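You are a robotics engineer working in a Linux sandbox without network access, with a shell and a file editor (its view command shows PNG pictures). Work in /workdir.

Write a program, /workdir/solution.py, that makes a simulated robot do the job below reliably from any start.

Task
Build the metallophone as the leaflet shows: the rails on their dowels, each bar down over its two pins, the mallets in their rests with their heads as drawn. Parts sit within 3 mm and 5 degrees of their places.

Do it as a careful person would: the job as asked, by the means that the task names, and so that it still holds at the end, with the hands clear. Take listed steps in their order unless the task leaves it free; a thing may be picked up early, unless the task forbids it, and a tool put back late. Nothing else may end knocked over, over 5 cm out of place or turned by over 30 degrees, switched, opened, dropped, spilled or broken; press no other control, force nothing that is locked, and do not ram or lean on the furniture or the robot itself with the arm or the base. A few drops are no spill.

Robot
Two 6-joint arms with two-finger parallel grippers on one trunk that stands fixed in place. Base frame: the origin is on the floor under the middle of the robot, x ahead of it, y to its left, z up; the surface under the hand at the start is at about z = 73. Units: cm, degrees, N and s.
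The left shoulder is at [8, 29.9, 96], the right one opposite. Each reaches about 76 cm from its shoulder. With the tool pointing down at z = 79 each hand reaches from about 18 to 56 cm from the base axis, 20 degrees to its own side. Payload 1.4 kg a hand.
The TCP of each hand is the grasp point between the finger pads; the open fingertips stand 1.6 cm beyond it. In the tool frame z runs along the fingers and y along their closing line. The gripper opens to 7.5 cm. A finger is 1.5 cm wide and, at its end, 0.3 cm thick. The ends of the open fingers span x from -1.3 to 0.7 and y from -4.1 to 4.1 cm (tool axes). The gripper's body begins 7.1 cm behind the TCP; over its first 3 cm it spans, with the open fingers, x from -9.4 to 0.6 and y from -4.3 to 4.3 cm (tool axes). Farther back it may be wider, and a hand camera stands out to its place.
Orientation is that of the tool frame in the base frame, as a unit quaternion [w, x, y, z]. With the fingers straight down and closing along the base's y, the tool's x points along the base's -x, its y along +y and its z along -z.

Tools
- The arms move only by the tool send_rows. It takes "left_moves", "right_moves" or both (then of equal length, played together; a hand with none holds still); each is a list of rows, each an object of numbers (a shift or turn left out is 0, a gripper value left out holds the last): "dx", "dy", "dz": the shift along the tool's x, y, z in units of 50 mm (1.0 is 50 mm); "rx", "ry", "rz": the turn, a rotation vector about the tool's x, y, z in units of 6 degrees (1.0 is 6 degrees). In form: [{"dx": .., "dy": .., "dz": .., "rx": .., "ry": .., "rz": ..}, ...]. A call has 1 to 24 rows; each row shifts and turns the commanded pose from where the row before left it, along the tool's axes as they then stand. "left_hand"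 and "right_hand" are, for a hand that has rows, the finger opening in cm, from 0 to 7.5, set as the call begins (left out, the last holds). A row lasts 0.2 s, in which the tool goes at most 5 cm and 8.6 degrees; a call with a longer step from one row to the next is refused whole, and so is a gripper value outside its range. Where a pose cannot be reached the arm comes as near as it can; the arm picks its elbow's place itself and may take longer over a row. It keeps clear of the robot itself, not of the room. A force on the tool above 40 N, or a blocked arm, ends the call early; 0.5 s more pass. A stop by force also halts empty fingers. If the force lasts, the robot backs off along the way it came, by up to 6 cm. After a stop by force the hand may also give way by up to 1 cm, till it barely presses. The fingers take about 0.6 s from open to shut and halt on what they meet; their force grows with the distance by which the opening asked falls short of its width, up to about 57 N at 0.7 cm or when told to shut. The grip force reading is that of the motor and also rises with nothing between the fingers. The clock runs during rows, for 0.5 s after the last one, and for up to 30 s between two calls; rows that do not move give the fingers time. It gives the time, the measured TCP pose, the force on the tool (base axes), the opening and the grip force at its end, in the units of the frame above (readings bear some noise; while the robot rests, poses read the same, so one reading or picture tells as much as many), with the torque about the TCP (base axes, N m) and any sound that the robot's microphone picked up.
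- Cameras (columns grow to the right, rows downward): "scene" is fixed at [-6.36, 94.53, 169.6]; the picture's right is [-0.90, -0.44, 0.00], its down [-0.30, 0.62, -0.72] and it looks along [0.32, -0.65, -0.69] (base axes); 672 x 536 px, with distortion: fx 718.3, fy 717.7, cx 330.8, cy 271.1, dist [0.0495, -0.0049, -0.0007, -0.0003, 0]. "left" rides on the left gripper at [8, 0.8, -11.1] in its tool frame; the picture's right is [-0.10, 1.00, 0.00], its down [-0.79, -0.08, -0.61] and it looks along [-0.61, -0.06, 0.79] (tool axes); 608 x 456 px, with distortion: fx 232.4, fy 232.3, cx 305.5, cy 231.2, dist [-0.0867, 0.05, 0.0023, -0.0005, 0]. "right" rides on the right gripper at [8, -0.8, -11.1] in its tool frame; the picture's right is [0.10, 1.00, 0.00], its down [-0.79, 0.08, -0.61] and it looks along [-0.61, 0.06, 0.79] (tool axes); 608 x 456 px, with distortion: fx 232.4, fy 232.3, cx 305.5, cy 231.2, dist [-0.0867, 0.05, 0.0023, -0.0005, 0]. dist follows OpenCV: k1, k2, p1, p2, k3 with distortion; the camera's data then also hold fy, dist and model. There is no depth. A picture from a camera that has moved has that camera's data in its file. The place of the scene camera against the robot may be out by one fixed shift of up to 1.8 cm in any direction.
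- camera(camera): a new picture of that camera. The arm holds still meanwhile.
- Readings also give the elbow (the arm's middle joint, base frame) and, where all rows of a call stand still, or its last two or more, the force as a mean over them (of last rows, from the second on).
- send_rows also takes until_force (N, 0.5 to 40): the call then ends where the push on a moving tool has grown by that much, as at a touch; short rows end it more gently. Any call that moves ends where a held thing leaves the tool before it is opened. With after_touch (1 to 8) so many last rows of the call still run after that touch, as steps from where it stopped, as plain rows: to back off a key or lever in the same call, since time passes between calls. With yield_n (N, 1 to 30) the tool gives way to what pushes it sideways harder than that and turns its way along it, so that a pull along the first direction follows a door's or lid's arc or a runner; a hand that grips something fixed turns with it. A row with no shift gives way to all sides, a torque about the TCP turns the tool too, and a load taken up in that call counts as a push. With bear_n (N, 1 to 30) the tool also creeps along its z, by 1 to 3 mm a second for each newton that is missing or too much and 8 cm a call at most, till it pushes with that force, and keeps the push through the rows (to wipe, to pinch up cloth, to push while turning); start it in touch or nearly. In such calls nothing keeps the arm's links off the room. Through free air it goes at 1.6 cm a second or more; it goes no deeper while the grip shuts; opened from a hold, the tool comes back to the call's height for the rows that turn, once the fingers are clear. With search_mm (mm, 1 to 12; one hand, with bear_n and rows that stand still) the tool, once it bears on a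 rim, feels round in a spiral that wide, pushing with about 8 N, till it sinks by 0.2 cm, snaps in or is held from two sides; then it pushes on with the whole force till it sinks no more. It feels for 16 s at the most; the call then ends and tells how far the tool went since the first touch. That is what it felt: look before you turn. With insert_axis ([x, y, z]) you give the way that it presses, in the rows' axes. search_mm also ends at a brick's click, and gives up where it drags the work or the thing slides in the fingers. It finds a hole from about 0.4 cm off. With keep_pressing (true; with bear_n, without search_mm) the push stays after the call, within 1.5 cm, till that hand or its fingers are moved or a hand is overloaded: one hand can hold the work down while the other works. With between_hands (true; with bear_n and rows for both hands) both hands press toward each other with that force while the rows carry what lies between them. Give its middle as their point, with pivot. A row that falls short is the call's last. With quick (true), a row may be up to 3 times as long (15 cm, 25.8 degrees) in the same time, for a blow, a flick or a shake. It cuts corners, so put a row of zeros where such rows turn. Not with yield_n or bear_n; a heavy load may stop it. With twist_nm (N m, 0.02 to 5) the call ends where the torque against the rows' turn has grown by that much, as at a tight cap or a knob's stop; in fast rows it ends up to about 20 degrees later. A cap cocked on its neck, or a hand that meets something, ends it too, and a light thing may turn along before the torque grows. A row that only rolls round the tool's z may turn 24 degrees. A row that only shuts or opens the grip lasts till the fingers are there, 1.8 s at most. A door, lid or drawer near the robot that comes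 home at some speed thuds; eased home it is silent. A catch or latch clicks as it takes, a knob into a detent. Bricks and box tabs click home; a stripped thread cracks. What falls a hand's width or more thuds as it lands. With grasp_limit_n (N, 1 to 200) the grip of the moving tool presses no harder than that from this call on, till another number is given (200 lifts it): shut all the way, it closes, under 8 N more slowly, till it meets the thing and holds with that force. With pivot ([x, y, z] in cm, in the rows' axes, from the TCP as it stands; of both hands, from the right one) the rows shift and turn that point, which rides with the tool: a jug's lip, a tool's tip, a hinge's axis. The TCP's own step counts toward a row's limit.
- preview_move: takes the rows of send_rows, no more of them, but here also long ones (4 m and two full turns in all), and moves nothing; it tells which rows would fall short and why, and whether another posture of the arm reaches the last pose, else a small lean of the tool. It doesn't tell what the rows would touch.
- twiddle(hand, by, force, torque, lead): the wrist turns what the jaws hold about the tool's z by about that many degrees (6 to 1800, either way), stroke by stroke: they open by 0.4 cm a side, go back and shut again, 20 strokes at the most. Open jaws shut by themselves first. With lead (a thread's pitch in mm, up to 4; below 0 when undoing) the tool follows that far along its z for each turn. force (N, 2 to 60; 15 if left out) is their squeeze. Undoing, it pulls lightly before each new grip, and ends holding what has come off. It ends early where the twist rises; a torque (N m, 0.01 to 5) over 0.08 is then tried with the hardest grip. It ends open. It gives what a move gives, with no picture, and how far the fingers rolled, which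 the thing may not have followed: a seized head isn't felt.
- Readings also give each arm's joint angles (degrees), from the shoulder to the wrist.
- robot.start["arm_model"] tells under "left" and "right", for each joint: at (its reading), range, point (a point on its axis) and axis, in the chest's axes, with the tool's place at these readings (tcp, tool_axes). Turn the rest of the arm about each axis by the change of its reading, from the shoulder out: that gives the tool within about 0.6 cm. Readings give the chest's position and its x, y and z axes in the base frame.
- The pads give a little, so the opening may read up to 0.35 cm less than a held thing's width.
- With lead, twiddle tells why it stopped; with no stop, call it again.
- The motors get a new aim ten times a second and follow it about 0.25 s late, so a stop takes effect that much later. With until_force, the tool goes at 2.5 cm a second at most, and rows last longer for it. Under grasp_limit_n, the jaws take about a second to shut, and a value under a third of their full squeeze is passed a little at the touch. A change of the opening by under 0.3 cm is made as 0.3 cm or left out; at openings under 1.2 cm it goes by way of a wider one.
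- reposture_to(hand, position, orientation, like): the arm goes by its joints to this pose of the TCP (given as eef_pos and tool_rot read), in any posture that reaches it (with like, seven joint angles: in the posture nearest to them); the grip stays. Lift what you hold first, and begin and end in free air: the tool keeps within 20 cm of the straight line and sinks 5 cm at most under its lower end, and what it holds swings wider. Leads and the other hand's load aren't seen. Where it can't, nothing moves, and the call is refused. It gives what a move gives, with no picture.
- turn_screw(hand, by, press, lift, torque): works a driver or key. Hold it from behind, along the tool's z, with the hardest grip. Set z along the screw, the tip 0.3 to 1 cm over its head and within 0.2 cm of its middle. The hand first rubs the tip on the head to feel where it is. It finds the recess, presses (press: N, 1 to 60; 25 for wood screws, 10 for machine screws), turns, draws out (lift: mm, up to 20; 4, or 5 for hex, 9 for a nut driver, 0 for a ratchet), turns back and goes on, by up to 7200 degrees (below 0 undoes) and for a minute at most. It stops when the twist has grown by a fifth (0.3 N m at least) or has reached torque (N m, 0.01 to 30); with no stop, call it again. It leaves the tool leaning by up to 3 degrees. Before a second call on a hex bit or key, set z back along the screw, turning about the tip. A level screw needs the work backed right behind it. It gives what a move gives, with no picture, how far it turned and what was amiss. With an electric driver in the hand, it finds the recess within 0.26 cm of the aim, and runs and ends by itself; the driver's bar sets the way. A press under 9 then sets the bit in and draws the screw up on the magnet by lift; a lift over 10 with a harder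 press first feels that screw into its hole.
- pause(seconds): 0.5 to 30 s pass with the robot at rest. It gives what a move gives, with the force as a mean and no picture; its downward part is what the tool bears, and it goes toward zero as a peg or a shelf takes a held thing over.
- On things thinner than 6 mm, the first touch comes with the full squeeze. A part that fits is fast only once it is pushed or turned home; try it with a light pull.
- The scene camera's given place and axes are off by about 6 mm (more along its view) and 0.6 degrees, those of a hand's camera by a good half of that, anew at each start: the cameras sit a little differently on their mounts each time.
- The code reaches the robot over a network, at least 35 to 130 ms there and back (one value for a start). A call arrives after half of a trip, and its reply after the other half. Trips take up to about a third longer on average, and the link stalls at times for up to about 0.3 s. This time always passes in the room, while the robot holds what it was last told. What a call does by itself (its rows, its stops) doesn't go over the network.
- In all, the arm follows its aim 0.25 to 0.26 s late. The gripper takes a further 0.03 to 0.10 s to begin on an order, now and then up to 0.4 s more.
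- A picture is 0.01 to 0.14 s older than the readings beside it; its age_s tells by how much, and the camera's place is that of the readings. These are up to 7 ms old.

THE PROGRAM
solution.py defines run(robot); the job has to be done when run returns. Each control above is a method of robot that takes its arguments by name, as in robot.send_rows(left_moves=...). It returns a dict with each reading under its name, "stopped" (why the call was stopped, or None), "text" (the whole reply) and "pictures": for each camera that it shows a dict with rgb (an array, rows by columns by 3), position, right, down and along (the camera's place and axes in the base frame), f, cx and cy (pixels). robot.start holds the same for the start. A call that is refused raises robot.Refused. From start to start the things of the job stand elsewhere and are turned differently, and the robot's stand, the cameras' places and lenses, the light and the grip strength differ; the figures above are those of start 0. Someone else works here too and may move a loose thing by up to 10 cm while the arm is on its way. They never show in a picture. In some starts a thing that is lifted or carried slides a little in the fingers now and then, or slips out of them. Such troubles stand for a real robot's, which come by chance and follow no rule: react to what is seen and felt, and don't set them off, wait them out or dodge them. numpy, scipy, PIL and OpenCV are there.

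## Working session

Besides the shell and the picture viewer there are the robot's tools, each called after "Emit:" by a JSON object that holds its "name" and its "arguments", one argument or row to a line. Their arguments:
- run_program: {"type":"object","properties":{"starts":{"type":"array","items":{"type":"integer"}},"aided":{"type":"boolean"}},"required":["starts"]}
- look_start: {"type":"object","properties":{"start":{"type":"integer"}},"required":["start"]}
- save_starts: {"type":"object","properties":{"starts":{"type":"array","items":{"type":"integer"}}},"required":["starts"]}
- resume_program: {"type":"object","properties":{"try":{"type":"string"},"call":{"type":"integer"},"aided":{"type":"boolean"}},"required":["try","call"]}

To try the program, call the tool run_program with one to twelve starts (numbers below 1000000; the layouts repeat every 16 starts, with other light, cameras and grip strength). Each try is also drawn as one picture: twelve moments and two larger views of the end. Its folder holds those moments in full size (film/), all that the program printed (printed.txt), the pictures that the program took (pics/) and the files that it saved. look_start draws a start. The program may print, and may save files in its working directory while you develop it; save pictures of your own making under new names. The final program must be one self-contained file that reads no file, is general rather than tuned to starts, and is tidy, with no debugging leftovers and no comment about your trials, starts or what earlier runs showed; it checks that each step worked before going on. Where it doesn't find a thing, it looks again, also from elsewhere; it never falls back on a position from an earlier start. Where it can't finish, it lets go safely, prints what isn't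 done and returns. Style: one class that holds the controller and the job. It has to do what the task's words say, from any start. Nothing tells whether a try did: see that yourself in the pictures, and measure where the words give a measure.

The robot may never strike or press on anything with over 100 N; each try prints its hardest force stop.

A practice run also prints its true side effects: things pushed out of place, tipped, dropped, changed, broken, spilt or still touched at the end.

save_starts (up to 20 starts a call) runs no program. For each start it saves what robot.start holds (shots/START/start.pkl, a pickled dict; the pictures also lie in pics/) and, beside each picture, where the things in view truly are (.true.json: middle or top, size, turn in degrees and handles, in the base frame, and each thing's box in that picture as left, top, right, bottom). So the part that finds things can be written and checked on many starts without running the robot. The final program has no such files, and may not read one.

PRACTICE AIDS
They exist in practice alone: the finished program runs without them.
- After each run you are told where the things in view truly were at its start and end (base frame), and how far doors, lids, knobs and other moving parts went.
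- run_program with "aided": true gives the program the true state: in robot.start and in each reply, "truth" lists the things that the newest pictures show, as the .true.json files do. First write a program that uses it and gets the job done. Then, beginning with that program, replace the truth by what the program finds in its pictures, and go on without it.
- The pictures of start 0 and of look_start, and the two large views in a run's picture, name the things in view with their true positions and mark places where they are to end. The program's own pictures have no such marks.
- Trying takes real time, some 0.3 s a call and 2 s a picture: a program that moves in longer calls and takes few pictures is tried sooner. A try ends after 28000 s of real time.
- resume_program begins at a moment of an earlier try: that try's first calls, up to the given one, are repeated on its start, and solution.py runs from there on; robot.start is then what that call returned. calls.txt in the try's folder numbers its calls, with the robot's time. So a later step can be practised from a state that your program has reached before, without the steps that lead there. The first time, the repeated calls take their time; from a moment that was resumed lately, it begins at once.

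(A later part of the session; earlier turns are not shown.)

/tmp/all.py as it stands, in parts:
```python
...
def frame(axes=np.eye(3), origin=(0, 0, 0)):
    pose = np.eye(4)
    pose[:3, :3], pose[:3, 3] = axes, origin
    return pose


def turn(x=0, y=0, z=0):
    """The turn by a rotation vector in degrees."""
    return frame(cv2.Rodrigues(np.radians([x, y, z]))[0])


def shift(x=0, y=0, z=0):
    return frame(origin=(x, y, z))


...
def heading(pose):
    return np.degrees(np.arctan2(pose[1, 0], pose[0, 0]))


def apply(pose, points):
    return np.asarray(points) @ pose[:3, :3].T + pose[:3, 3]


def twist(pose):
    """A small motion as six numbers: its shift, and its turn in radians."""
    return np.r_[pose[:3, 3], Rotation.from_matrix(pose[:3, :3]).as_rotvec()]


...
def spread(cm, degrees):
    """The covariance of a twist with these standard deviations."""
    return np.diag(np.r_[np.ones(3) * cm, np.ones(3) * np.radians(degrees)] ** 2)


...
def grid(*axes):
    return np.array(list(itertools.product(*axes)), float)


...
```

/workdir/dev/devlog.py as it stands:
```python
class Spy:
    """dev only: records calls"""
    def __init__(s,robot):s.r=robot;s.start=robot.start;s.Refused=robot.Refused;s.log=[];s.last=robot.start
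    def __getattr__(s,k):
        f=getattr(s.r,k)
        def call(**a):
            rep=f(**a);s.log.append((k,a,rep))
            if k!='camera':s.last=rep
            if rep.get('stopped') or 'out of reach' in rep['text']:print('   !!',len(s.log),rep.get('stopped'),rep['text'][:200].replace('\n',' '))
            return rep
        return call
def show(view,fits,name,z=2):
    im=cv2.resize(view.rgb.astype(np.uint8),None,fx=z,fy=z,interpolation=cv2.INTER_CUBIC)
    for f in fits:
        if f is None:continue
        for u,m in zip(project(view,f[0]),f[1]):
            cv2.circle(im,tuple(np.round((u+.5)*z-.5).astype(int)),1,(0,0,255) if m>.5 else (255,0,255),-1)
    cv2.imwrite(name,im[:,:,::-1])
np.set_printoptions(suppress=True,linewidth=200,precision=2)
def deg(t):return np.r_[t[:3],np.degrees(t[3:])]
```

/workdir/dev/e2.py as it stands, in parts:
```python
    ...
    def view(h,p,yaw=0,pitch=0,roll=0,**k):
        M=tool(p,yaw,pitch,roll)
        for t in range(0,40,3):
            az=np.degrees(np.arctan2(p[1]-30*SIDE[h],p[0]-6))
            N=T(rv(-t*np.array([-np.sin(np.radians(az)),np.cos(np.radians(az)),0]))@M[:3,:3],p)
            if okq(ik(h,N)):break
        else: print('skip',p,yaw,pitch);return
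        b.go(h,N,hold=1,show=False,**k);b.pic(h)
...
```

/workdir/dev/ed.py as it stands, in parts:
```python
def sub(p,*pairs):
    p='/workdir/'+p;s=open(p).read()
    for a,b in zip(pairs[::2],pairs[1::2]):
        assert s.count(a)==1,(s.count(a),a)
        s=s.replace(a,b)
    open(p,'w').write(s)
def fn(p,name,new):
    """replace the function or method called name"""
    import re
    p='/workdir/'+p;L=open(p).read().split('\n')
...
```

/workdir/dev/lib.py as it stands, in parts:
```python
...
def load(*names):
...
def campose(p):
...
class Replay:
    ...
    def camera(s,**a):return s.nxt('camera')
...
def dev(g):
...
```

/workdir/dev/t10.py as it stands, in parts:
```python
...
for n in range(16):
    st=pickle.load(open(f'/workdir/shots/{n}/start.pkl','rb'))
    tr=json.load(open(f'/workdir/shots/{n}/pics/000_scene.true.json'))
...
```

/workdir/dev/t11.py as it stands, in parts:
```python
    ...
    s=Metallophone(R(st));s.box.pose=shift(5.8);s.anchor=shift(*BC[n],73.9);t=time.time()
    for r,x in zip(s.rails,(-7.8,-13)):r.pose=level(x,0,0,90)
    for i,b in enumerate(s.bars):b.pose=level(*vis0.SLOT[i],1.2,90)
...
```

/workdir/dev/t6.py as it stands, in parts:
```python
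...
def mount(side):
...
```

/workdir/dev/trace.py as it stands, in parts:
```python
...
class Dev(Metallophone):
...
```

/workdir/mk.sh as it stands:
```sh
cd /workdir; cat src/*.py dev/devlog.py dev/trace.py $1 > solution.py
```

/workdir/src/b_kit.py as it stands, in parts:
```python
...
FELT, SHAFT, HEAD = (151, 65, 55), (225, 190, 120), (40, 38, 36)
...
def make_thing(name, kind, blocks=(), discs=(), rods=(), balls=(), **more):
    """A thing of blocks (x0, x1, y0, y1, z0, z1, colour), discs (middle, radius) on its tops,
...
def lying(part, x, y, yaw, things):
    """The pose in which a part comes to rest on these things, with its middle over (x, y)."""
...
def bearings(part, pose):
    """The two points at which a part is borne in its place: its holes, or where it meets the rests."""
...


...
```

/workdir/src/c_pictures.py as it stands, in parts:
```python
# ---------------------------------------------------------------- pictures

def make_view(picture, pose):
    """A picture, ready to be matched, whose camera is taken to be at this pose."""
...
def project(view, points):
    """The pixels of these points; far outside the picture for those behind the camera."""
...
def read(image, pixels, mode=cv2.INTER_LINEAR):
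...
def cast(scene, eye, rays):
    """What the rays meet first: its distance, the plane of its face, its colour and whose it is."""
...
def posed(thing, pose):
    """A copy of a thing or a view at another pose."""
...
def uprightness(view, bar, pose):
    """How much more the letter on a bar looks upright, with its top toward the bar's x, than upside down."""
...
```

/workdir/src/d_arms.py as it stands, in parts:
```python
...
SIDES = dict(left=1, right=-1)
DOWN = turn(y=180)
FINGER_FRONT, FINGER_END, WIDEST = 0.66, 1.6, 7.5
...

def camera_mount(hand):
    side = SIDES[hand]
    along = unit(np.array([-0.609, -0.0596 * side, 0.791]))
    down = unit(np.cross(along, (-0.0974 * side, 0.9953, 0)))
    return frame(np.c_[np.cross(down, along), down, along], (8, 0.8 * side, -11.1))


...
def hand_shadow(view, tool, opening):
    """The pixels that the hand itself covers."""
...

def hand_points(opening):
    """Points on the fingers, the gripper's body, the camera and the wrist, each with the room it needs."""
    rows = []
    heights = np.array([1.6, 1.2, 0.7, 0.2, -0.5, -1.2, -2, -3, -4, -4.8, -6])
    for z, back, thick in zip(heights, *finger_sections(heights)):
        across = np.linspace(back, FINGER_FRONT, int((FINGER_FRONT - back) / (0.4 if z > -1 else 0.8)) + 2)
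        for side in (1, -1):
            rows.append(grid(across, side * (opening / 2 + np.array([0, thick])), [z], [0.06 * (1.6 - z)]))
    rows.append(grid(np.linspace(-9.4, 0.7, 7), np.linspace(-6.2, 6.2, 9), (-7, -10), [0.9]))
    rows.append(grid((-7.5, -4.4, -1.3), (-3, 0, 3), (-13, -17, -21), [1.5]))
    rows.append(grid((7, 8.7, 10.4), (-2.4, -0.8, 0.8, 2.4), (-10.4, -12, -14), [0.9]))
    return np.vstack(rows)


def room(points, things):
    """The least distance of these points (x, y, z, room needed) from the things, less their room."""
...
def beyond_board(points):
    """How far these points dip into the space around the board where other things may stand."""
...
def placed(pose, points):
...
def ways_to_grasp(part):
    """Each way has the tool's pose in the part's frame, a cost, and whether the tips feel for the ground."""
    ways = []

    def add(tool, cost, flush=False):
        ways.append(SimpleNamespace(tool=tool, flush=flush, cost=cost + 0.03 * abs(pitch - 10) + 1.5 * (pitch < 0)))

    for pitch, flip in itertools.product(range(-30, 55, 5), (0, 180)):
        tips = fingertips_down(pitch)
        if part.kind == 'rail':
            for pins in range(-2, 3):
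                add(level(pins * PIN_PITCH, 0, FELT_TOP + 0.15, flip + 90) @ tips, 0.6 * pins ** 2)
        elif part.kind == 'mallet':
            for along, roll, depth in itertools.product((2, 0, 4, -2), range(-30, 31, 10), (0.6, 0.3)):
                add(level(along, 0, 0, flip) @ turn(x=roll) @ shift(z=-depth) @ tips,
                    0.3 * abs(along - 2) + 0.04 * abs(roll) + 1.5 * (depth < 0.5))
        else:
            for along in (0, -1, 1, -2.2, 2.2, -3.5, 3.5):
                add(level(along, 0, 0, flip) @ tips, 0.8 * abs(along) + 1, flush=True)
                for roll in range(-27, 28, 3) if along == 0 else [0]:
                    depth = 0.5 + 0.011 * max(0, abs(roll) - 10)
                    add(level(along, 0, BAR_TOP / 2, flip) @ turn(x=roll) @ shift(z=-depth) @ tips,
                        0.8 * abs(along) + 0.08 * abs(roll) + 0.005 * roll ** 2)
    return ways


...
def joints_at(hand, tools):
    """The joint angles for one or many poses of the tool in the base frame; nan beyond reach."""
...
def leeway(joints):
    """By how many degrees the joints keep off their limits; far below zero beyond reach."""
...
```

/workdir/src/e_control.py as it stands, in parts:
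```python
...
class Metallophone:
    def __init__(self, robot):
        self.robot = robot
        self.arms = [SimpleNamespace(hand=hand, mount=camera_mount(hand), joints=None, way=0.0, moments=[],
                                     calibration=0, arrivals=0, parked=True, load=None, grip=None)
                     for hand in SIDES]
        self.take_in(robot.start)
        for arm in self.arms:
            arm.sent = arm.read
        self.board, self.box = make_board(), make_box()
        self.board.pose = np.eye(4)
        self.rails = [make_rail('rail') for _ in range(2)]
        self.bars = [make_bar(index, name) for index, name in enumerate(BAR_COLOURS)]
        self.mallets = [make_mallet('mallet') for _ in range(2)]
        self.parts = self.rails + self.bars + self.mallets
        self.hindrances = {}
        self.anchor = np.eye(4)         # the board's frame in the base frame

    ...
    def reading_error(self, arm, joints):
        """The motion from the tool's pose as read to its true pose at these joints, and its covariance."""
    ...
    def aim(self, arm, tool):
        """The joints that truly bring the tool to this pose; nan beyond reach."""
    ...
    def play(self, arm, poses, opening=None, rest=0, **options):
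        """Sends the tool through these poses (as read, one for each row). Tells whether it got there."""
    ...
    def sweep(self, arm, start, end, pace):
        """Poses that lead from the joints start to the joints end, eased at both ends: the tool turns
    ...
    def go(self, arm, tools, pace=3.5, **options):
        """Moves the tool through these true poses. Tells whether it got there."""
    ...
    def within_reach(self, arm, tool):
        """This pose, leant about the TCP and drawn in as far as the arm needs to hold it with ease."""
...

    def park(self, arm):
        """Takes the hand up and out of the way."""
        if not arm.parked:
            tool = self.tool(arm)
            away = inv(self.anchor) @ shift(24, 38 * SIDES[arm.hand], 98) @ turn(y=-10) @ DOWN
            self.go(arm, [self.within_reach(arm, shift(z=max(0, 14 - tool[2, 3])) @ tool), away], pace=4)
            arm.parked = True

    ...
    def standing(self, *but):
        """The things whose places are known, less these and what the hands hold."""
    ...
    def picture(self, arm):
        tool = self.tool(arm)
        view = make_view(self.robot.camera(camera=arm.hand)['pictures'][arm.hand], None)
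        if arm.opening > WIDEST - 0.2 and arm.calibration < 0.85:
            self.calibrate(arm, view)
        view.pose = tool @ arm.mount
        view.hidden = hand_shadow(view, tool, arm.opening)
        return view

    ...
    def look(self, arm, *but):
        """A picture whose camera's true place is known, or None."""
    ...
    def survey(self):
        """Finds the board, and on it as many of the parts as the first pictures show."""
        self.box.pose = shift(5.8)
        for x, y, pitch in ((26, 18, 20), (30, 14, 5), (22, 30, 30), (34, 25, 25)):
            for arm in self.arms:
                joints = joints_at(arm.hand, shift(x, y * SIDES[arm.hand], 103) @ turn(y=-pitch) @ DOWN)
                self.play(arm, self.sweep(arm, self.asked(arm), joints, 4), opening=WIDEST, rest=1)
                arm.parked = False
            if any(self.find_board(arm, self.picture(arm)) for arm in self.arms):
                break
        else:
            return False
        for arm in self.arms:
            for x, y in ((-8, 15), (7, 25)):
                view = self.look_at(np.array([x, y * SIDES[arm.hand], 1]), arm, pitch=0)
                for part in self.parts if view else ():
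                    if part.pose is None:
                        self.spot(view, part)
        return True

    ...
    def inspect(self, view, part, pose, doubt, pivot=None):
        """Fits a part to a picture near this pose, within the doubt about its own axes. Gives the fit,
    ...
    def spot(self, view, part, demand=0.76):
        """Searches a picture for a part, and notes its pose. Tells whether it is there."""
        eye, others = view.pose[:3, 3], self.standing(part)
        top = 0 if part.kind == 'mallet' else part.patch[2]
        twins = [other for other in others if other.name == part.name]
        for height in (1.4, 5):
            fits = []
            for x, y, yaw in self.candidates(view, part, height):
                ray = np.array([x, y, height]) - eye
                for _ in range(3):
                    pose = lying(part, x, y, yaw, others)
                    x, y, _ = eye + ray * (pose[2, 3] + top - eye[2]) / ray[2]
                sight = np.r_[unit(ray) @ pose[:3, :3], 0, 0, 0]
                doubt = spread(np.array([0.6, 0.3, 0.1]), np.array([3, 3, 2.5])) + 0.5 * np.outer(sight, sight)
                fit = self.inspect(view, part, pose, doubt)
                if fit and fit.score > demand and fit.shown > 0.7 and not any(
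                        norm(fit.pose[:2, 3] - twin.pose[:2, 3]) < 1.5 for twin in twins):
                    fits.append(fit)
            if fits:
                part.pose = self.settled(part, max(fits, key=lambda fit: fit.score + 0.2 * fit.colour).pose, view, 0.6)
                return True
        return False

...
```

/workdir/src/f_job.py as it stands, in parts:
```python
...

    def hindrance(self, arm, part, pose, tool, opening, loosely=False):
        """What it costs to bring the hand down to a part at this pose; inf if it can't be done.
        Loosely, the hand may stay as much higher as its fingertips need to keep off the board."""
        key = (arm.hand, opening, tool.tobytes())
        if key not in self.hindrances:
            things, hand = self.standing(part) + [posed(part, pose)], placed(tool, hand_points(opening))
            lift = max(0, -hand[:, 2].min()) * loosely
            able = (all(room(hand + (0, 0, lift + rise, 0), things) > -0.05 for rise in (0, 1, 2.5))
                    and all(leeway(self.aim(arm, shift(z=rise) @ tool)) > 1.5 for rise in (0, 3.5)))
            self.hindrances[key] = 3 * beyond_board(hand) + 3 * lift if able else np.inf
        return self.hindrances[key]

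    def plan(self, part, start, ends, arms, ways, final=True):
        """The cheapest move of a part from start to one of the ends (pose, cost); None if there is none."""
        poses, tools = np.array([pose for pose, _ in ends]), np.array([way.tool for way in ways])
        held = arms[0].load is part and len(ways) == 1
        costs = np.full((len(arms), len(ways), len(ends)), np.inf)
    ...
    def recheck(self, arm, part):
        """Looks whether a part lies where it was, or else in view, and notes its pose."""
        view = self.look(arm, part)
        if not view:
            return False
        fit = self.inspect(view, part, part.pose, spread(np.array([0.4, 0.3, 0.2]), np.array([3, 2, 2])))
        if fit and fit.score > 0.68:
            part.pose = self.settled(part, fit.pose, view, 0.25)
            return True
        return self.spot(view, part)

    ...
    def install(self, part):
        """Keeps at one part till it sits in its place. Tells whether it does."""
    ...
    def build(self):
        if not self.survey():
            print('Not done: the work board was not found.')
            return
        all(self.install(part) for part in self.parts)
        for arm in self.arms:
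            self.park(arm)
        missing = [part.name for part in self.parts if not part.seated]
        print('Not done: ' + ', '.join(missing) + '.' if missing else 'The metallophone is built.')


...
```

View /workdir/v/a.png

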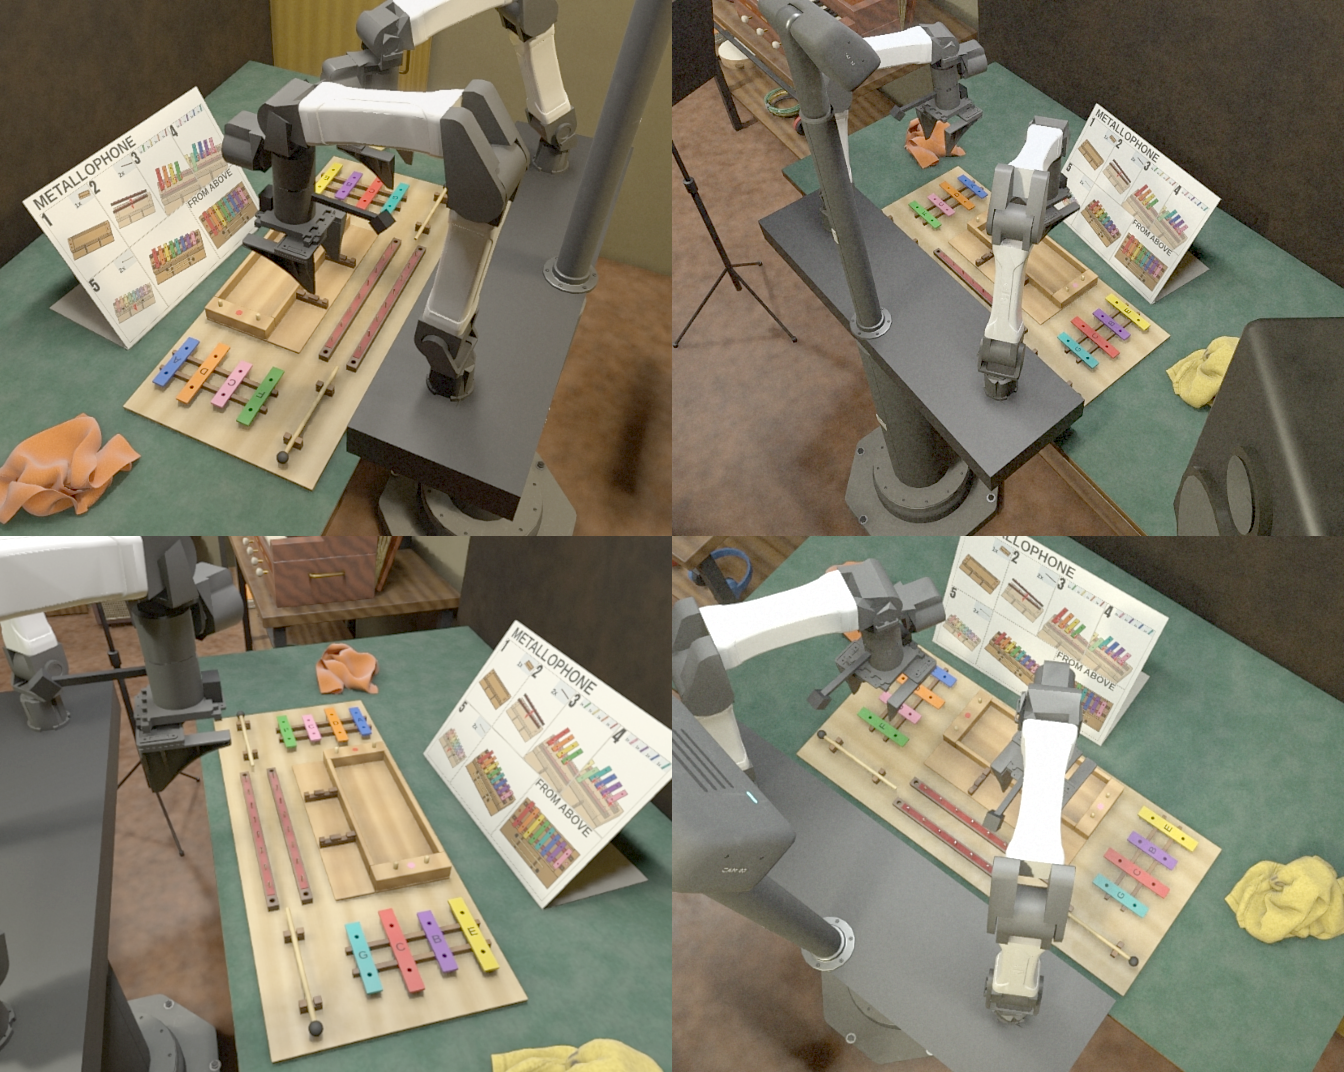

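```bash
cd /workdir/dev; cat > t14.py <<'E'
from lib import *
g=load();globals().update(g)
from scipy.optimize import least_squares
V={}
for n in(0,15,2,7):
    p=pickle.load(open(f'/workdir/shots/{n}/start.pkl','rb'))['pictures']['scene'];V[n]=make_view(p,campose(p))
obs=[(0,0,1,0,347,427),(0,0,1,1,347,453),(0,1,1,0,520,497),(15,0,-1,0,411,403),(15,0,-1,1,411,418),(15,1,-1,0,321,476),(15,1,1,0,87,222),(7,0,-1,0,443,462),(2,0,1,0,115,147)]
f=lambda q:np.concatenate([project(V[n],np.array([q[a],s*q[2],q[3+b]]))-(u,v) for n,a,s,b,u,v in obs])
r=least_squares(f,[14,-10,42,89,84]);print(r.x,r.fun)
# edge in hand pictures
import os;dev(g);globals().update(g);os.chdir('/tmp')
s=Dev(Spy(Replay('011')));s.say=lambda *a:0;views=[]
old=s.picture
def pic(arm):
    v=old(arm);views.append(v);return v
s.picture=pic
try:s.build()
except Exception as e:print(repr(e))
for v in views:
    if v.n in(16,21,32,109):
        col=v.rgb[:,100];gr=np.abs(np.diff(col.sum(1)));row=np.argmax(gr>60)
        B=s.anchor@v.pose;out=[]
        for z in(88,89,90):
            xs=np.arange(8,22,.05);best=[]
            P=grid(xs,np.arange(-20,40,.05),[z]);px=project(v,apply(inv(s.anchor),P));out.append(P[norm(px-(100,row+.5),axis=1).argmin()][0])
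        print(v.n,B[:3,3],row,out)
E
python t14.py | tail -8
```

```text
   !! 105 None clock: 236.7 left_eef_pos: [17.54, 14.62, 88.72] left_tool_rot: [0.141, 0.283, 0.947, -0.062] left_ft_force: [-0.2, -0.3, 1.0] left_wrist_torque: [0.05, -0.01, 0.02] left_width: 7.49 left_gripper_forc
   !! 115 None clock: 259.7 left_eef_pos: [17.48, 14.56, 88.64] left_tool_rot: [0.141, 0.284, 0.946, -0.063] left_ft_force: [-0.3, -0.6, 0.8] left_wrist_torque: [0.01, 0.01, 0.0] left_width: 7.49 left_gripper_force:
   !! 116 None clock: 260.7 left_eef_pos: [17.47, 14.56, 88.64] left_tool_rot: [0.141, 0.284, 0.946, -0.063] left_ft_force: [-0.7, -1.2, 0.8] left_wrist_torque: [0.0, 0.02, 0.03] left_width: 7.49 left_gripper_force:
Not done: rail, rail, red bar, orange bar, yellow bar, green bar, teal bar, blue bar, purple bar, pink bar, mallet, mallet.
16 [12.93 10.16 91.37] 180 [np.float64(14.900000000000098), np.float64(14.30000000000009), np.float64(13.750000000000082)]
21 [ 8.9  10.6  89.55] 269 [np.float64(12.000000000000057), np.float64(10.000000000000028), np.float64(21.9500000000002)]
32 [10.79 14.38 91.53] 230 [np.float64(14.100000000000087), np.float64(13.150000000000073), np.float64(12.25000000000006)]
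109 [10.63 14.46 91.46] 234 [np.float64(14.000000000000085), np.float64(13.000000000000071), np.float64(12.050000000000058)]
```

```bash
cd /workdir/dev; python t14.py | head -2; cd ..; cp runs/011_start0/o021.jpg v/a.jpg; python - <<'E'
import cv2,glob,numpy as np
a=cv2.resize(cv2.imread('/workdir/v/a.jpg'),None,fx=.6,fy=.6);f=sorted(glob.glob('/workdir/runs/011_start0/film/*'));print(f)
b=cv2.resize(cv2.imread(f[2]),(686,a.shape[0]));cv2.imwrite('/workdir/v/a.png',np.hstack([a,b]))
E
```

```text
[16.48 -7.14 42.49 85.5  78.97] [ 0.68 -0.95 -0.05 -0.93 -3.4  -0.84 -3.48 -0.88 -6.06  0.51 -5.86  0.86 -0.05  0.72  6.27  6.87  8.73 -1.8 ]
   !! 27 None clock: 68.7 left_eef_pos: [17.85, 14.64, 88.67] left_tool_rot: [0.14, 0.286, 0.946, -0.061] left_ft_force: [-0.1, 0.4, -0.8] left_wrist_torque: [-0.01, 0.03, -0.01] left_width: 7.49 left_gripper_force
['/workdir/runs/011_start0/film/00_0s.png', '/workdir/runs/011_start0/film/01_28s.png', '/workdir/runs/011_start0/film/02_45s.png', '/workdir/runs/011_start0/film/03_69s.png', '/workdir/runs/011_start0/film/04_87s.png', '/workdir/runs/011_start0/film/05_104s.png', '/workdir/runs/011_start0/film/06_118s.png', '/workdir/runs/011_start0/film/07_146s.png', '/workdir/runs/011_start0/film/08_173s.png', '/workdir/runs/011_start0/film/09_206s.png', '/workdir/runs/011_start0/film/10_236s.png', '/workdir/runs/011_start0/film/11_269s.png']
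```

View /workdir/v/a.png

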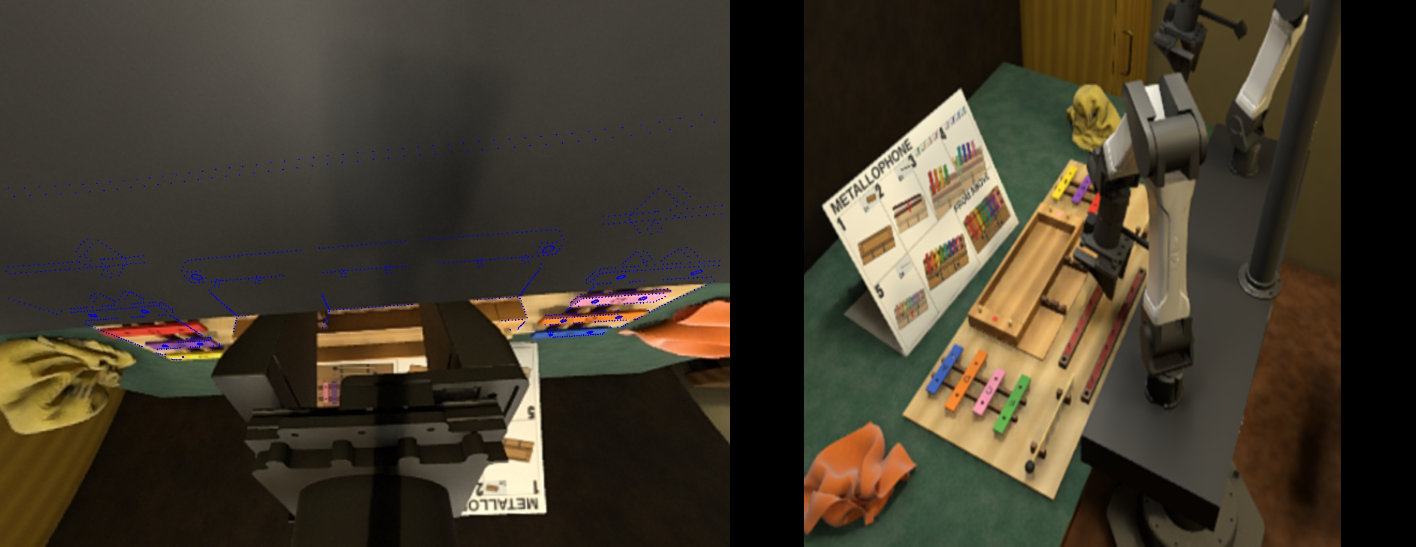

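```bash
cd /workdir; cat > dev/e8.py <<'E'
import re
def main(s):
    L=s.arms[0];slab=make_thing('p','p',[(-7,16.5,-42.5,42.5,79,85.5,HEAD)]);slab.pose=np.eye(4)
    def rows(a,b):
        st=twist(inv(a)@b)/np.repeat([5,np.radians(6)],3);return dict(zip(('dx','dy','dz','rx','ry','rz'),st.tolist()))
    first=True
    for yaw,pitch,roll in [(0,10,0),(0,0,0),(0,-15,0),(0,-30,0),(-60,0,0),(-90,0,0),(-90,10,20),(-90,10,-20),(-130,10,0),(50,10,0)]:
      for z in(76.5,80,84):
        R_=turn(z=yaw)@turn(x=roll)@turn(y=-pitch)@DOWN
        A=shift(32,0,z)@R_;ps=[shift(32,10,95)@turn(z=yaw/2)@DOWN,A]+[shift(27-.6*i,0,z)@R_ for i in range(22)]
        rr=[rows(a,b) for a,b in zip([L.sent]+ps,ps)]
        t=s.robot.r.preview_move(left_moves=rr)['text']
        if first:print(t[:900]);first=False
        m=re.search(r'row (\d+): ([^;]*)',t)
        if not m:print(yaw,pitch,roll,z,'free',t[:80]);continue
        P=ps[int(m.group(1))-1];H=placed(P,hand_points(7.5));H0=H.copy();H0[:,3]=0
        k=np.argmin([room(H0[i:i+1],[slab]) for i in range(len(H))])
        print(yaw,pitch,roll,z,'x %.1f'%P[0,3],m.group(2)[-22:],'room %.1f raw %.1f'%(room(H,[slab]),room(H0,[slab])),hand_points(7.5)[k,:3],'l%.0f'%leeway(joints_at('left',P)))
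E
./mk.sh dev/e8.py
```

```text
(no output)
```

Emit:
{"name": "run_program", "arguments": {
  "starts": [15]
}}

```text
start 15: the program ran to its end; ended at 2 s after 30 calls; force stops 0; side effects: none; picture: runs/012_start15/film.png
truly, at the start (base frame, cm): pin rail middle [23.7, -1.0, 75.3], turned -90.0 degrees; pin rail middle [18.5, -1.0, 75.3], turned -90.0 degrees; tone bar middle [34.4, -29.5, 75.3], turned 0.0 degrees; tone bar middle [39.8, 27.5, 75.3], turned 0.0 degrees; tone bar middle [45.2, -29.5, 75.3], turned 0.0 degrees; tone bar middle [29.0, 27.5, 75.3], turned 0.0 degrees; tone bar middle [29.0, -29.5, 75.3], turned 0.0 degrees; tone bar middle [45.2, 27.5, 75.3], turned 0.0 degrees; tone bar middle [39.8, -29.5, 75.3], turned 0.0 degrees; tone bar middle [34.4, 27.5, 75.3], turned 0.0 degrees; lesson mallet middle [20.4, 27.0, 75.4], turned 90.0 degrees; lesson mallet middle [20.4, -29.0, 75.4], turned -90.0 degrees; metallophone sound box middle [37.3, -1.0, 76.2], turned -90.0 degrees; metallophone work board middle [31.5, -1.0, 74.4], turned -90.0 degrees; metallophone leaflet middle [64.1, -11.0, 86.3], turned -96.0 degrees; orange record cloth middle [47.8, 51.3, 75.0], its own corners [[46.5, 50.5, 73.1], [40.5, 44.1, 73.6], [54.5, 45.0, 73.1], [52.0, 58.8, 73.1]], 29% lying open
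truly, at the end (base frame, cm): pin rail middle [23.7, -1.0, 75.3], turned -90.0 degrees; pin rail middle [18.5, -1.0, 75.3], turned -90.0 degrees; tone bar middle [34.4, -29.5, 75.3], turned 0.0 degrees; tone bar middle [39.8, 27.5, 75.3], turned 0.0 degrees; tone bar middle [45.2, -29.5, 75.3], turned 0.0 degrees; tone bar middle [29.0, 27.5, 75.3], turned 0.0 degrees; tone bar middle [29.0, -29.5, 75.3], turned 0.0 degrees; tone bar middle [45.2, 27.5, 75.3], turned 0.0 degrees; tone bar middle [39.8, -29.5, 75.3], turned 0.0 degrees; tone bar middle [34.4, 27.5, 75.3], turned 0.0 degrees; lesson mallet middle [20.4, 27.0, 75.4], turned 90.0 degrees; lesson mallet middle [20.4, -29.0, 75.4], turned -90.0 degrees; metallophone sound box middle [37.3, -1.0, 76.2], turned -90.0 degrees; metallophone work board middle [31.5, -1.0, 74.4], turned -90.0 degrees; metallophone leaflet middle [64.1, -11.0, 86.3], turned -96.0 degrees; orange record cloth middle [47.8, 51.3, 75.0], its own corners [[46.5, 50.5, 73.1], [40.5, 44.1, 73.6], [54.5, 45.0, 73.1], [52.0, 58.8, 73.1]], 29% lying open
m 3.2 raw 4.1 [ 10.4  -2.4 -14. ] l29
0 10 0 80 x 32.0 uld meet the other arm room 79.2 raw 79.2 [0.66 3.75 1.6 ] l29
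0 10 0 84 x 32.0 uld meet the other arm room 83.2 raw 83.2 [0.66 3.75 1.6 ] l29
0 0 0 76.5 x 32.0 uld meet the other arm room 75.8 raw 75.8 [-0.3   3.75  1.6 ] l28
0 0 0 80 x 32.0 uld meet the other arm room 79.3 raw 79.3 [-0.3   3.75  1.6 ] l27
0 0 0 84 x 32.0 uld meet the other arm room 83.3 raw 83.3 [-0.3   3.75  1.6 ] l25
0 -15 0 76.5 x 32.0 uld meet the other arm room 75.8 raw 75.8 [-0.3   3.75  1.6 ] l20
0 -15 0 80 x 32.0 uld meet the other arm room 79.3 raw 79.3 [-0.3   3.75  1.6 ] l20
0 -15 0 84 x 32.0 uld meet the other arm room 83.3 raw 83.3 [-0.3   3.75  1.6 ] l13
0 -30 0 76.5 x 32.0 uld meet the other arm room 75.9 raw 75.9 [-0.3   3.75  1.6 ] l4
0 -30 0 80 x 32.0 uld meet the other arm room 79.4 raw 79.4 [-0.3   3.75  1.6 ] l-1
0 -30 0 84 x 32.0 uld meet the other arm room 83.4 raw 83.4 [-0.3   3.75  1.6 ] l-7
-60 0 0 76.5 x 32.0 uld meet the other arm room 75.8 raw 75.8 [-0.3   3.75  1.6 ] l26
-60 0 0 80 x 32.0 uld meet the other arm room 79.3 raw 79.3 [-0.3   3.75  1.6 ] l25
-60 0 0 84 x 32.0 uld meet the other arm room 83.3 raw 83.3 [-0.3   3.75  1.6 ] l23
-90 0 0 76.5 x 32.0 uld meet the other arm room 75.8 raw 75.8 [-0.3   3.75  1.6 ] l27
-90 0 0 80 x 32.0 uld meet the other arm room 79.3 raw 79.3 [-0.3   3.75  1.6 ] l26
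-90 0 0 84 x 32.0 uld meet the other arm room 83.3 raw 83.3 [-0.3   3.75  1.6 ] l25
-90 10 20 76.5 x 32.0 uld meet the other arm room 74.4 raw 74.4 [ 0.66 -3.99  1.6 ] l22
-90 10 20 80 x 32.0 uld meet the other arm room 77.9 raw 77.9 [ 0.66 -3.99  1.6 ] l23
-90 10 20 84 x 32.0 uld meet the other arm room 81.9 raw 81.9 [ 0.66 -3.99  1.6 ] l24
-90 10 -20 76.5 x 32.0 uld meet the other arm room 74.4 raw 74.4 [0.66 3.99 1.6 ] l23
-90 10 -20 80 x 32.0 uld meet the other arm room 77.9 raw 77.9 [0.66 3.99 1.6 ] l22
-90 10 -20 84 x 32.0 uld meet the other arm room 81.9 raw 81.9 [0.66 3.99 1.6 ] l18
-130 10 0 76.5 x 32.0 uld meet the other arm room 75.7 raw 75.7 [0.66 3.75 1.6 ] l28
-130 10 0 80 x 32.0 uld meet the other arm room 79.2 raw 79.2 [0.66 3.75 1.6 ] l29
-130 10 0 84 x 32.0 uld meet the other arm room 83.2 raw 83.2 [0.66 3.75 1.6 ] l29
50 10 0 76.5 x 32.0 uld meet the other arm room 75.7 raw 75.7 [0.66 3.75 1.6 ] l20
50 10 0 80 x 32.0 uld meet the other arm room 79.2 raw 79.2 [0.66 3.75 1.6 ] l20
50 10 0 84 x 32.0 uld meet the other arm room 83.2 raw 83.2 [0.66 3.75 1.6 ] l20
calls 0 pictures 0 clock 0.0
```

```bash
cd /workdir; python - <<'E'
p='dev/e8.py';s=open(p).read()
s=s.replace("    first=True\n","    first=False;R=s.arms[1];s.play(R,s.sweep(R,R.joints,joints_at('right',shift(24,-45,100)@turn(y=-10)@DOWN),4))\n").replace("for z in(76.5,80,84)","for z in(76.5,81)").replace("m.group(2)[-22:]","m.group(2)[-10:]")
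s=s.replace("H0=H.copy();H0[:,3]=0","H0=H.copy();H0[:,3]=0;room=lambda H,_:(norm(np.maximum(np.abs(H[:,:3]-(4.75,0,82.25))-(11.75,42.5,3.25),0),axis=1)-H[:,3]).min()")
open(p,'w').write(s)
E
./mk.sh dev/e8.py
```

```text
(no output)
```

Emit:
{"name": "run_program", "arguments": {
  "starts": [15]
}}

```text
start 15: the program ran to its end; ended at 5 s after 21 calls; force stops 0; side effects: none; picture: runs/013_start15/film.png
truly, at the start (base frame, cm): pin rail middle [23.7, -1.0, 75.3], turned -90.0 degrees; pin rail middle [18.5, -1.0, 75.3], turned -90.0 degrees; tone bar middle [34.4, -29.5, 75.3], turned 0.0 degrees; tone bar middle [39.8, 27.5, 75.3], turned 0.0 degrees; tone bar middle [45.2, -29.5, 75.3], turned 0.0 degrees; tone bar middle [29.0, 27.5, 75.3], turned 0.0 degrees; tone bar middle [29.0, -29.5, 75.3], turned 0.0 degrees; tone bar middle [45.2, 27.5, 75.3], turned 0.0 degrees; tone bar middle [39.8, -29.5, 75.3], turned 0.0 degrees; tone bar middle [34.4, 27.5, 75.3], turned 0.0 degrees; lesson mallet middle [20.4, 27.0, 75.4], turned 90.0 degrees; lesson mallet middle [20.4, -29.0, 75.4], turned -90.0 degrees; metallophone sound box middle [37.3, -1.0, 76.2], turned -90.0 degrees; metallophone work board middle [31.5, -1.0, 74.4], turned -90.0 degrees; metallophone leaflet middle [64.1, -11.0, 86.3], turned -96.0 degrees; orange record cloth middle [47.8, 51.3, 75.0], its own corners [[46.5, 50.5, 73.1], [40.5, 44.1, 73.6], [54.5, 45.0, 73.1], [52.0, 58.8, 73.1]], 29% lying open
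truly, at the end (base frame, cm): pin rail middle [23.7, -1.0, 75.3], turned -90.0 degrees; pin rail middle [18.5, -1.0, 75.3], turned -90.0 degrees; tone bar middle [34.4, -29.5, 75.3], turned 0.0 degrees; tone bar middle [39.8, 27.5, 75.3], turned 0.0 degrees; tone bar middle [45.2, -29.5, 75.3], turned 0.0 degrees; tone bar middle [29.0, 27.5, 75.3], turned 0.0 degrees; tone bar middle [29.0, -29.5, 75.3], turned 0.0 degrees; tone bar middle [45.2, 27.5, 75.3], turned 0.0 degrees; tone bar middle [39.8, -29.5, 75.3], turned 0.0 degrees; tone bar middle [34.4, 27.5, 75.3], turned 0.0 degrees; lesson mallet middle [20.4, 27.0, 75.4], turned 90.0 degrees; lesson mallet middle [20.4, -29.0, 75.4], turned -90.0 degrees; yellow choir t-shirt middle [48.0, -55.4, 76.3], its own corners (two of the hem, then the upper outer ends) [[41.4, -55.7, 73.1], [47.1, -55.9, 73.1], [50.8, -65.2, 73.1], [42.3, -47.6, 73.6]], the middle of its top edge [56.2, -56.0, 73.2], 20% lying open; metallophone sound box middle [37.3, -1.0, 76.2], turned -90.0 degrees; metallophone work board middle [31.5, -1.0, 74.4], turned -90.0 degrees; orange record cloth middle [47.8, 51.3, 75.0], its own corners [[46.5, 50.5, 73.1], [40.5, 44.1, 73.6], [54.5, 45.0, 73.1], [52.0, 58.8, 73.1]], 29% lying open
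0 10 0 76.5 x 27.0 bot's body room -0.9 raw 0.0 [ 10.4  -2.4 -10.4] l25
0 10 0 81 x 17.4 bot's body room -0.3 raw 0.0 [ 0.66  3.75 -2.  ] l21
0 0 0 76.5 x 16.8 bot's body room -0.9 raw 0.0 [ 0.66  3.75 -3.  ] l21
0 0 0 81 x 16.8 bot's body room -0.3 raw 0.0 [0.34 3.75 1.6 ] l22
0 -15 0 76.5 x 15.6 bot's body room -0.7 raw 0.0 [-0.05  3.75 -3.  ] l24
0 -15 0 81 x 16.8 bot's body room -0.2 raw 0.0 [0.02 3.75 1.6 ] l25
0 -30 0 76.5 x 15.0 bot's body room -0.3 raw 0.0 [ 0.66  3.75 -3.  ] l27
0 -30 0 81 x 17.4 bot's body room -0.1 raw 0.0 [0.34 3.75 1.6 ] l27
-60 0 0 76.5 x 21.6 bot's body room -0.9 raw 0.0 [ 0.66 -5.62 -4.  ] l26
-60 0 0 81 x 21.0 bot's body room -0.3 raw 0.0 [ 0.66 -5.21 -3.  ] l27
-90 0 0 76.5 x 22.2 bot's body room -0.9 raw 0.0 [-8.   -5.95 -4.8 ] l26
-90 0 0 81 x 21.6 bot's body room -0.3 raw 0.0 [-3.58 -5.21 -3.  ] l27
-90 10 20 76.5 x 24.6 bot's body room -0.9 raw 0.0 [-8.8  -6.35 -6.  ] l19
-90 10 20 81 x 24.0 bot's body room -0.9 raw 0.0 [-8.   -5.95 -4.8 ] l20
-90 10 -20 76.5 x 19.8 bot's body room -0.9 raw 0.0 [-2.48 -4.48 -1.2 ] l25
-90 10 -20 81 x 20.4 bot's body room -0.3 raw 0.0 [-0.3  -3.75  1.6 ] l27
-130 10 0 76.5 x 25.8 bot's body room -0.9 raw 0.0 [-8.8  -6.35 -6.  ] l24
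-130 10 0 81 x 23.4 bot's body room -0.1 raw 0.3 [-4.55 -5.62 -4.  ] l24
50 10 0 76.5 x 24.0 bot's body room -0.9 raw 0.0 [  8.7   2.4 -10.4] l10
50 10 0 81 x 21.0 bot's body room -0.3 raw 0.0 [ 0.66  5.21 -3.  ] l6
calls 1 pictures 0 clock 3.6
```

```bash
cd /workdir/dev; python - <<'E'
from ed import *
sub('src/d_arms.py',"\n\n\ndef camera_mount","""
PLATFORM = posed(make_thing('platform', 'robot', [(-7, 17, -43, 43, 78.5, 86, HEAD)]), np.eye(4))


def camera_mount""","def hand_points(opening):",'''def platform_shadow(view, camera):
    """The pixels that the platform under the arms covers, for a camera at this pose in the base frame."""
    height, width = view.hidden.shape
    pixels = (grid(range(2, height, 4), range(2, width, 4))[:, ::-1] - view.middle) / view.focal
    rays = cv2.undistortPoints(pixels[:, None], np.eye(3), np.array(view.dist))[:, 0]
    owner = cast([PLATFORM], camera[:3, 3], np.c_[rays, np.ones(len(rays))] @ camera[:3, :3].T)[3]
    return cv2.resize(np.uint8(owner == 0).reshape(len(range(2, height, 4)), -1), (width, height)) > 0


def hand_points(opening):''',"range(-30, 55, 5)","range(-40, 55, 5)","range(-30, 31, 10), (0.6, 0.3)","range(-40, 41, 10), (0.6, 0.3)")
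sub('src/e_control.py',"view.hidden = hand_shadow(view, tool, arm.opening)","view.hidden = hand_shadow(view, tool, arm.opening) | platform_shadow(view, self.anchor @ view.pose)")
fn('src/e_control.py','travel','''
    def off_platform(self, tool, points):
        """The room between these points, which ride with the tool, and the platform under the arms."""
        return room(placed(self.anchor @ tool, points), [PLATFORM])

    def in_view(self, arm, tool, points):
        """Whether the hand's camera sees these points past the platform."""
        eye = (self.anchor @ tool @ arm.mount)[:3, 3]
        depth = cast([PLATFORM], eye, apply(self.anchor, points) - eye)[0]
        return (depth > 1).all()

    def transfer(self, arm, tool, opening=None):
        """Goes up, across and down to this pose, no higher than it takes to clear what is in the way."""
        start, bulk, things = self.tool(arm), self.bulk(arm), self.standing()
        wanted = min(1.5, self.off_platform(start, bulk), self.off_platform(tool, bulk)) - 0.2
        for height in np.arange(3 if arm.load else 9, 18, 1.5):
            ends = [self.within_reach(arm, shift(z=max(0, height - placed(pose, bulk)[:, 2].min())) @ pose)
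                    for pose in (start, tool)]
            joints = [self.aim(arm, pose) for pose in ends]
            if np.isnan(joints).any():
                return False
            error = self.reading_error(arm, np.mean(joints, axis=0))[0]
            path = [inv(self.anchor) @ pose @ error for pose in self.sweep(arm, *joints, 3)]
            if all(room(placed(pose, bulk), things) > 1 and self.off_platform(pose, bulk) > wanted for pose in path):
                break
        if opening is not None and start[2, 3] < ends[0][2, 3] - 1:
            if not self.go(arm, ends[:1]):
                return False
            ends = ends[1:]
        return self.go(arm, ends + [tool], pace=2.5 if arm.load else 4, opening=opening, rest=1)

    def travel(self, arm, tool, opening=None):
        """Gets the other hand out of the way, and takes this one to a pose."""
        for other in self.arms:
            if other is not arm:
                self.park(other)
        arm.parked = False
        return self.transfer(arm, tool, opening)
''')
fn('src/e_control.py','park','''
    def park(self, arm):
        """Takes the hand up and aside."""
        if not arm.parked:
            away = inv(self.anchor) @ shift(26, 40 * SIDES[arm.hand], 98) @ turn(y=-10) @ DOWN
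            arm.parked = self.transfer(arm, away)
''')
fn('src/e_control.py','look_at','''
    def look_at(self, point, arm=None, pitch=10, yaw=0):
        """A picture of this point from above, by the arm that gets there most easily; or None."""
        choices, hand = [], hand_points(WIDEST)
        for arm, lean, swing in itertools.product([arm] if arm else self.arms, range(-30, 61, 10), range(-75, 76, 25)):
            tool = (shift(*point) @ turn(z=yaw + swing) @ turn(y=-lean) @ DOWN
                    @ shift(*np.array([7.8, 0, -25.9]) - arm.mount[:3, 3]))
            joints = joints_at(arm.hand, self.anchor @ tool)
            if (leeway(joints) > 3 and tool[2, 3] > 9 and not beyond_board(placed(tool, hand))
                    and self.off_platform(tool, hand) > 1.5):
                hidden = sum(not self.in_view(arm, tool, [point - (nearer, 0, 0)]) for nearer in (0, 3, 6))
                choices.append((abs(lean - pitch) + 0.6 * abs(swing) + 0.2 * abs(joints[0]) + 25 * hidden, arm, tool))
        for _, arm, tool in sorted(choices, key=lambda choice: choice[0])[:2]:
            if self.travel(arm, self.within_reach(arm, tool), WIDEST):
                return self.look(arm)
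''')
fn('src/e_control.py','settled','''
    def settled(self, view, part, fit):
        """The pose of a fit, set down on what is under it unless the picture speaks against that."""
        rest = lying(part, *fit.pose[:2, 3], heading(fit.pose), self.standing(part))
        resting = self.inspect(view, part, rest, spread(np.array([0.4, 0.4, 0.01]), np.array([0.05, 0.05, 1.5])))
        pose = resting.pose if resting and resting.score > fit.score - 0.04 else fit.pose
        return pose @ turn(z=180 * (part.kind == 'bar' and uprightness(view, part, pose) < -0.08))
''')
sub('src/e_control.py',"self.settled(part, max(fits, key=lambda fit: fit.score + 0.2 * fit.colour).pose, view, 0.6)","self.settled(view, part, max(fits, key=lambda fit: fit.score + 0.2 * fit.colour))",
"for x, y in ((-8, 15), (7, 25)):","for x, y in ((-10, 15), (7, 25)):")
sub('src/f_job.py',"self.settled(part, fit.pose, view, 0.25)","self.settled(view, part, fit)",
"        all(self.install(part) for part in self.parts)\n","        self.parts[:2] = sorted(self.rails, key=lambda rail: 99 if rail.pose is None else -rail.pose[0, 3])\n        all(self.install(part) for part in self.parts)\n")
fn('src/f_job.py','hindrance','''
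    def hindrance(self, arm, part, pose, tool, opening, loosely=False):
        """What it costs to bring the hand down to a part at this pose; inf if it can't be done.
        Loosely, the hand may stay as much higher as its fingertips need to keep off the board."""
        key = (arm.hand, opening, tool.tobytes())
        if key not in self.hindrances:
            things, hand = self.standing(part) + [posed(part, pose)], placed(tool, hand_points(opening))
            lift = max(0, -hand[:, 2].min()) * loosely
            gap = min(self.off_platform(shift(z=rise), hand) for rise in (0, 4))
            self.hindrances[key] = np.inf
            if (gap > -0.3 and all(room(hand + (0, 0, lift + rise, 0), things) > -0.05 for rise in (0, 1, 2.5))
                    and all(leeway(self.aim(arm, shift(z=rise) @ tool)) > 1.5 for rise in (0, 3.5))):
                hidden = not self.in_view(arm, tool, bearings(part, pose) - (0.7, 0, 0))
                self.hindrances[key] = 3 * beyond_board(hand) + 3 * lift + 5 * max(0, 1 - gap) + 30 * hidden
        return self.hindrances[key]
''')
sub('dev/t11.py',"for r,x in zip(s.rails,(-7.8,-13))","for r,x in zip(s.rails,(-7.8,-13))")
E
timeout 500 python t11.py 15 0 7; cd ..; ./mk.sh
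```

```text
15 (31.5, -1) 4s rai: r c2 t0/0 l21/15 | rai: l~ c17 t25/25 l30/22 l c7 t0/0 l28/19 | red: r c1 t30/30 l16/15 | ora: l c0 t10/10 l21/29 | yel: r c0 t10/10 l28/15 | gre: l c0 t10/10 l10/23 | tea: r c0 t10/10 l10/25 | blu: l c0 t15/15 l23/15 | pur: r c0 t10/10 l21/29 | pin: l c1 t26/26 l13/13 | mal: l c1 t31/22 l14/24 | mal: r c1 t31/31 l14/21
0 (36.5, 9) 1s rai: l c1 t0/0 l20/11 | rai: l c7 t5/5 l19/18 | red: r c9 t38/38 l25/6 | ora: l c0 t10/10 l28/29 | yel: r c2 t32/32 l16/13 | gre: l c0 t10/10 l16/25 | tea: r c0 t25/25 l15/15 | blu: l c0 t10/10 l24/18 | pur: r c0 t10/10 l29/15 | pin: l c0 t20/20 l21/15 | mal: l c0 t0/0 l11/28 | mal: r c1 t11/21 l12/17
7 (36.5, -6) 1s rai: r c2 t0/0 l22/9 | rai: r c7 t5/5 l22/14 | red: r c0 t25/25 l12/14 | ora: l c0 t10/10 l18/18 | yel: r c0 t10/10 l23/14 | gre: l c1 t15/15 l10/14 | tea: r c0 t10/10 l16/22 | blu: l c2 t26/26 l10/13 | pur: r c0 t10/10 l22/27 | pin: r c3 t33/33 l11/23 | mal: l c0 t14/14 l12/24 | mal: r c0 t14/14 l12/26
```

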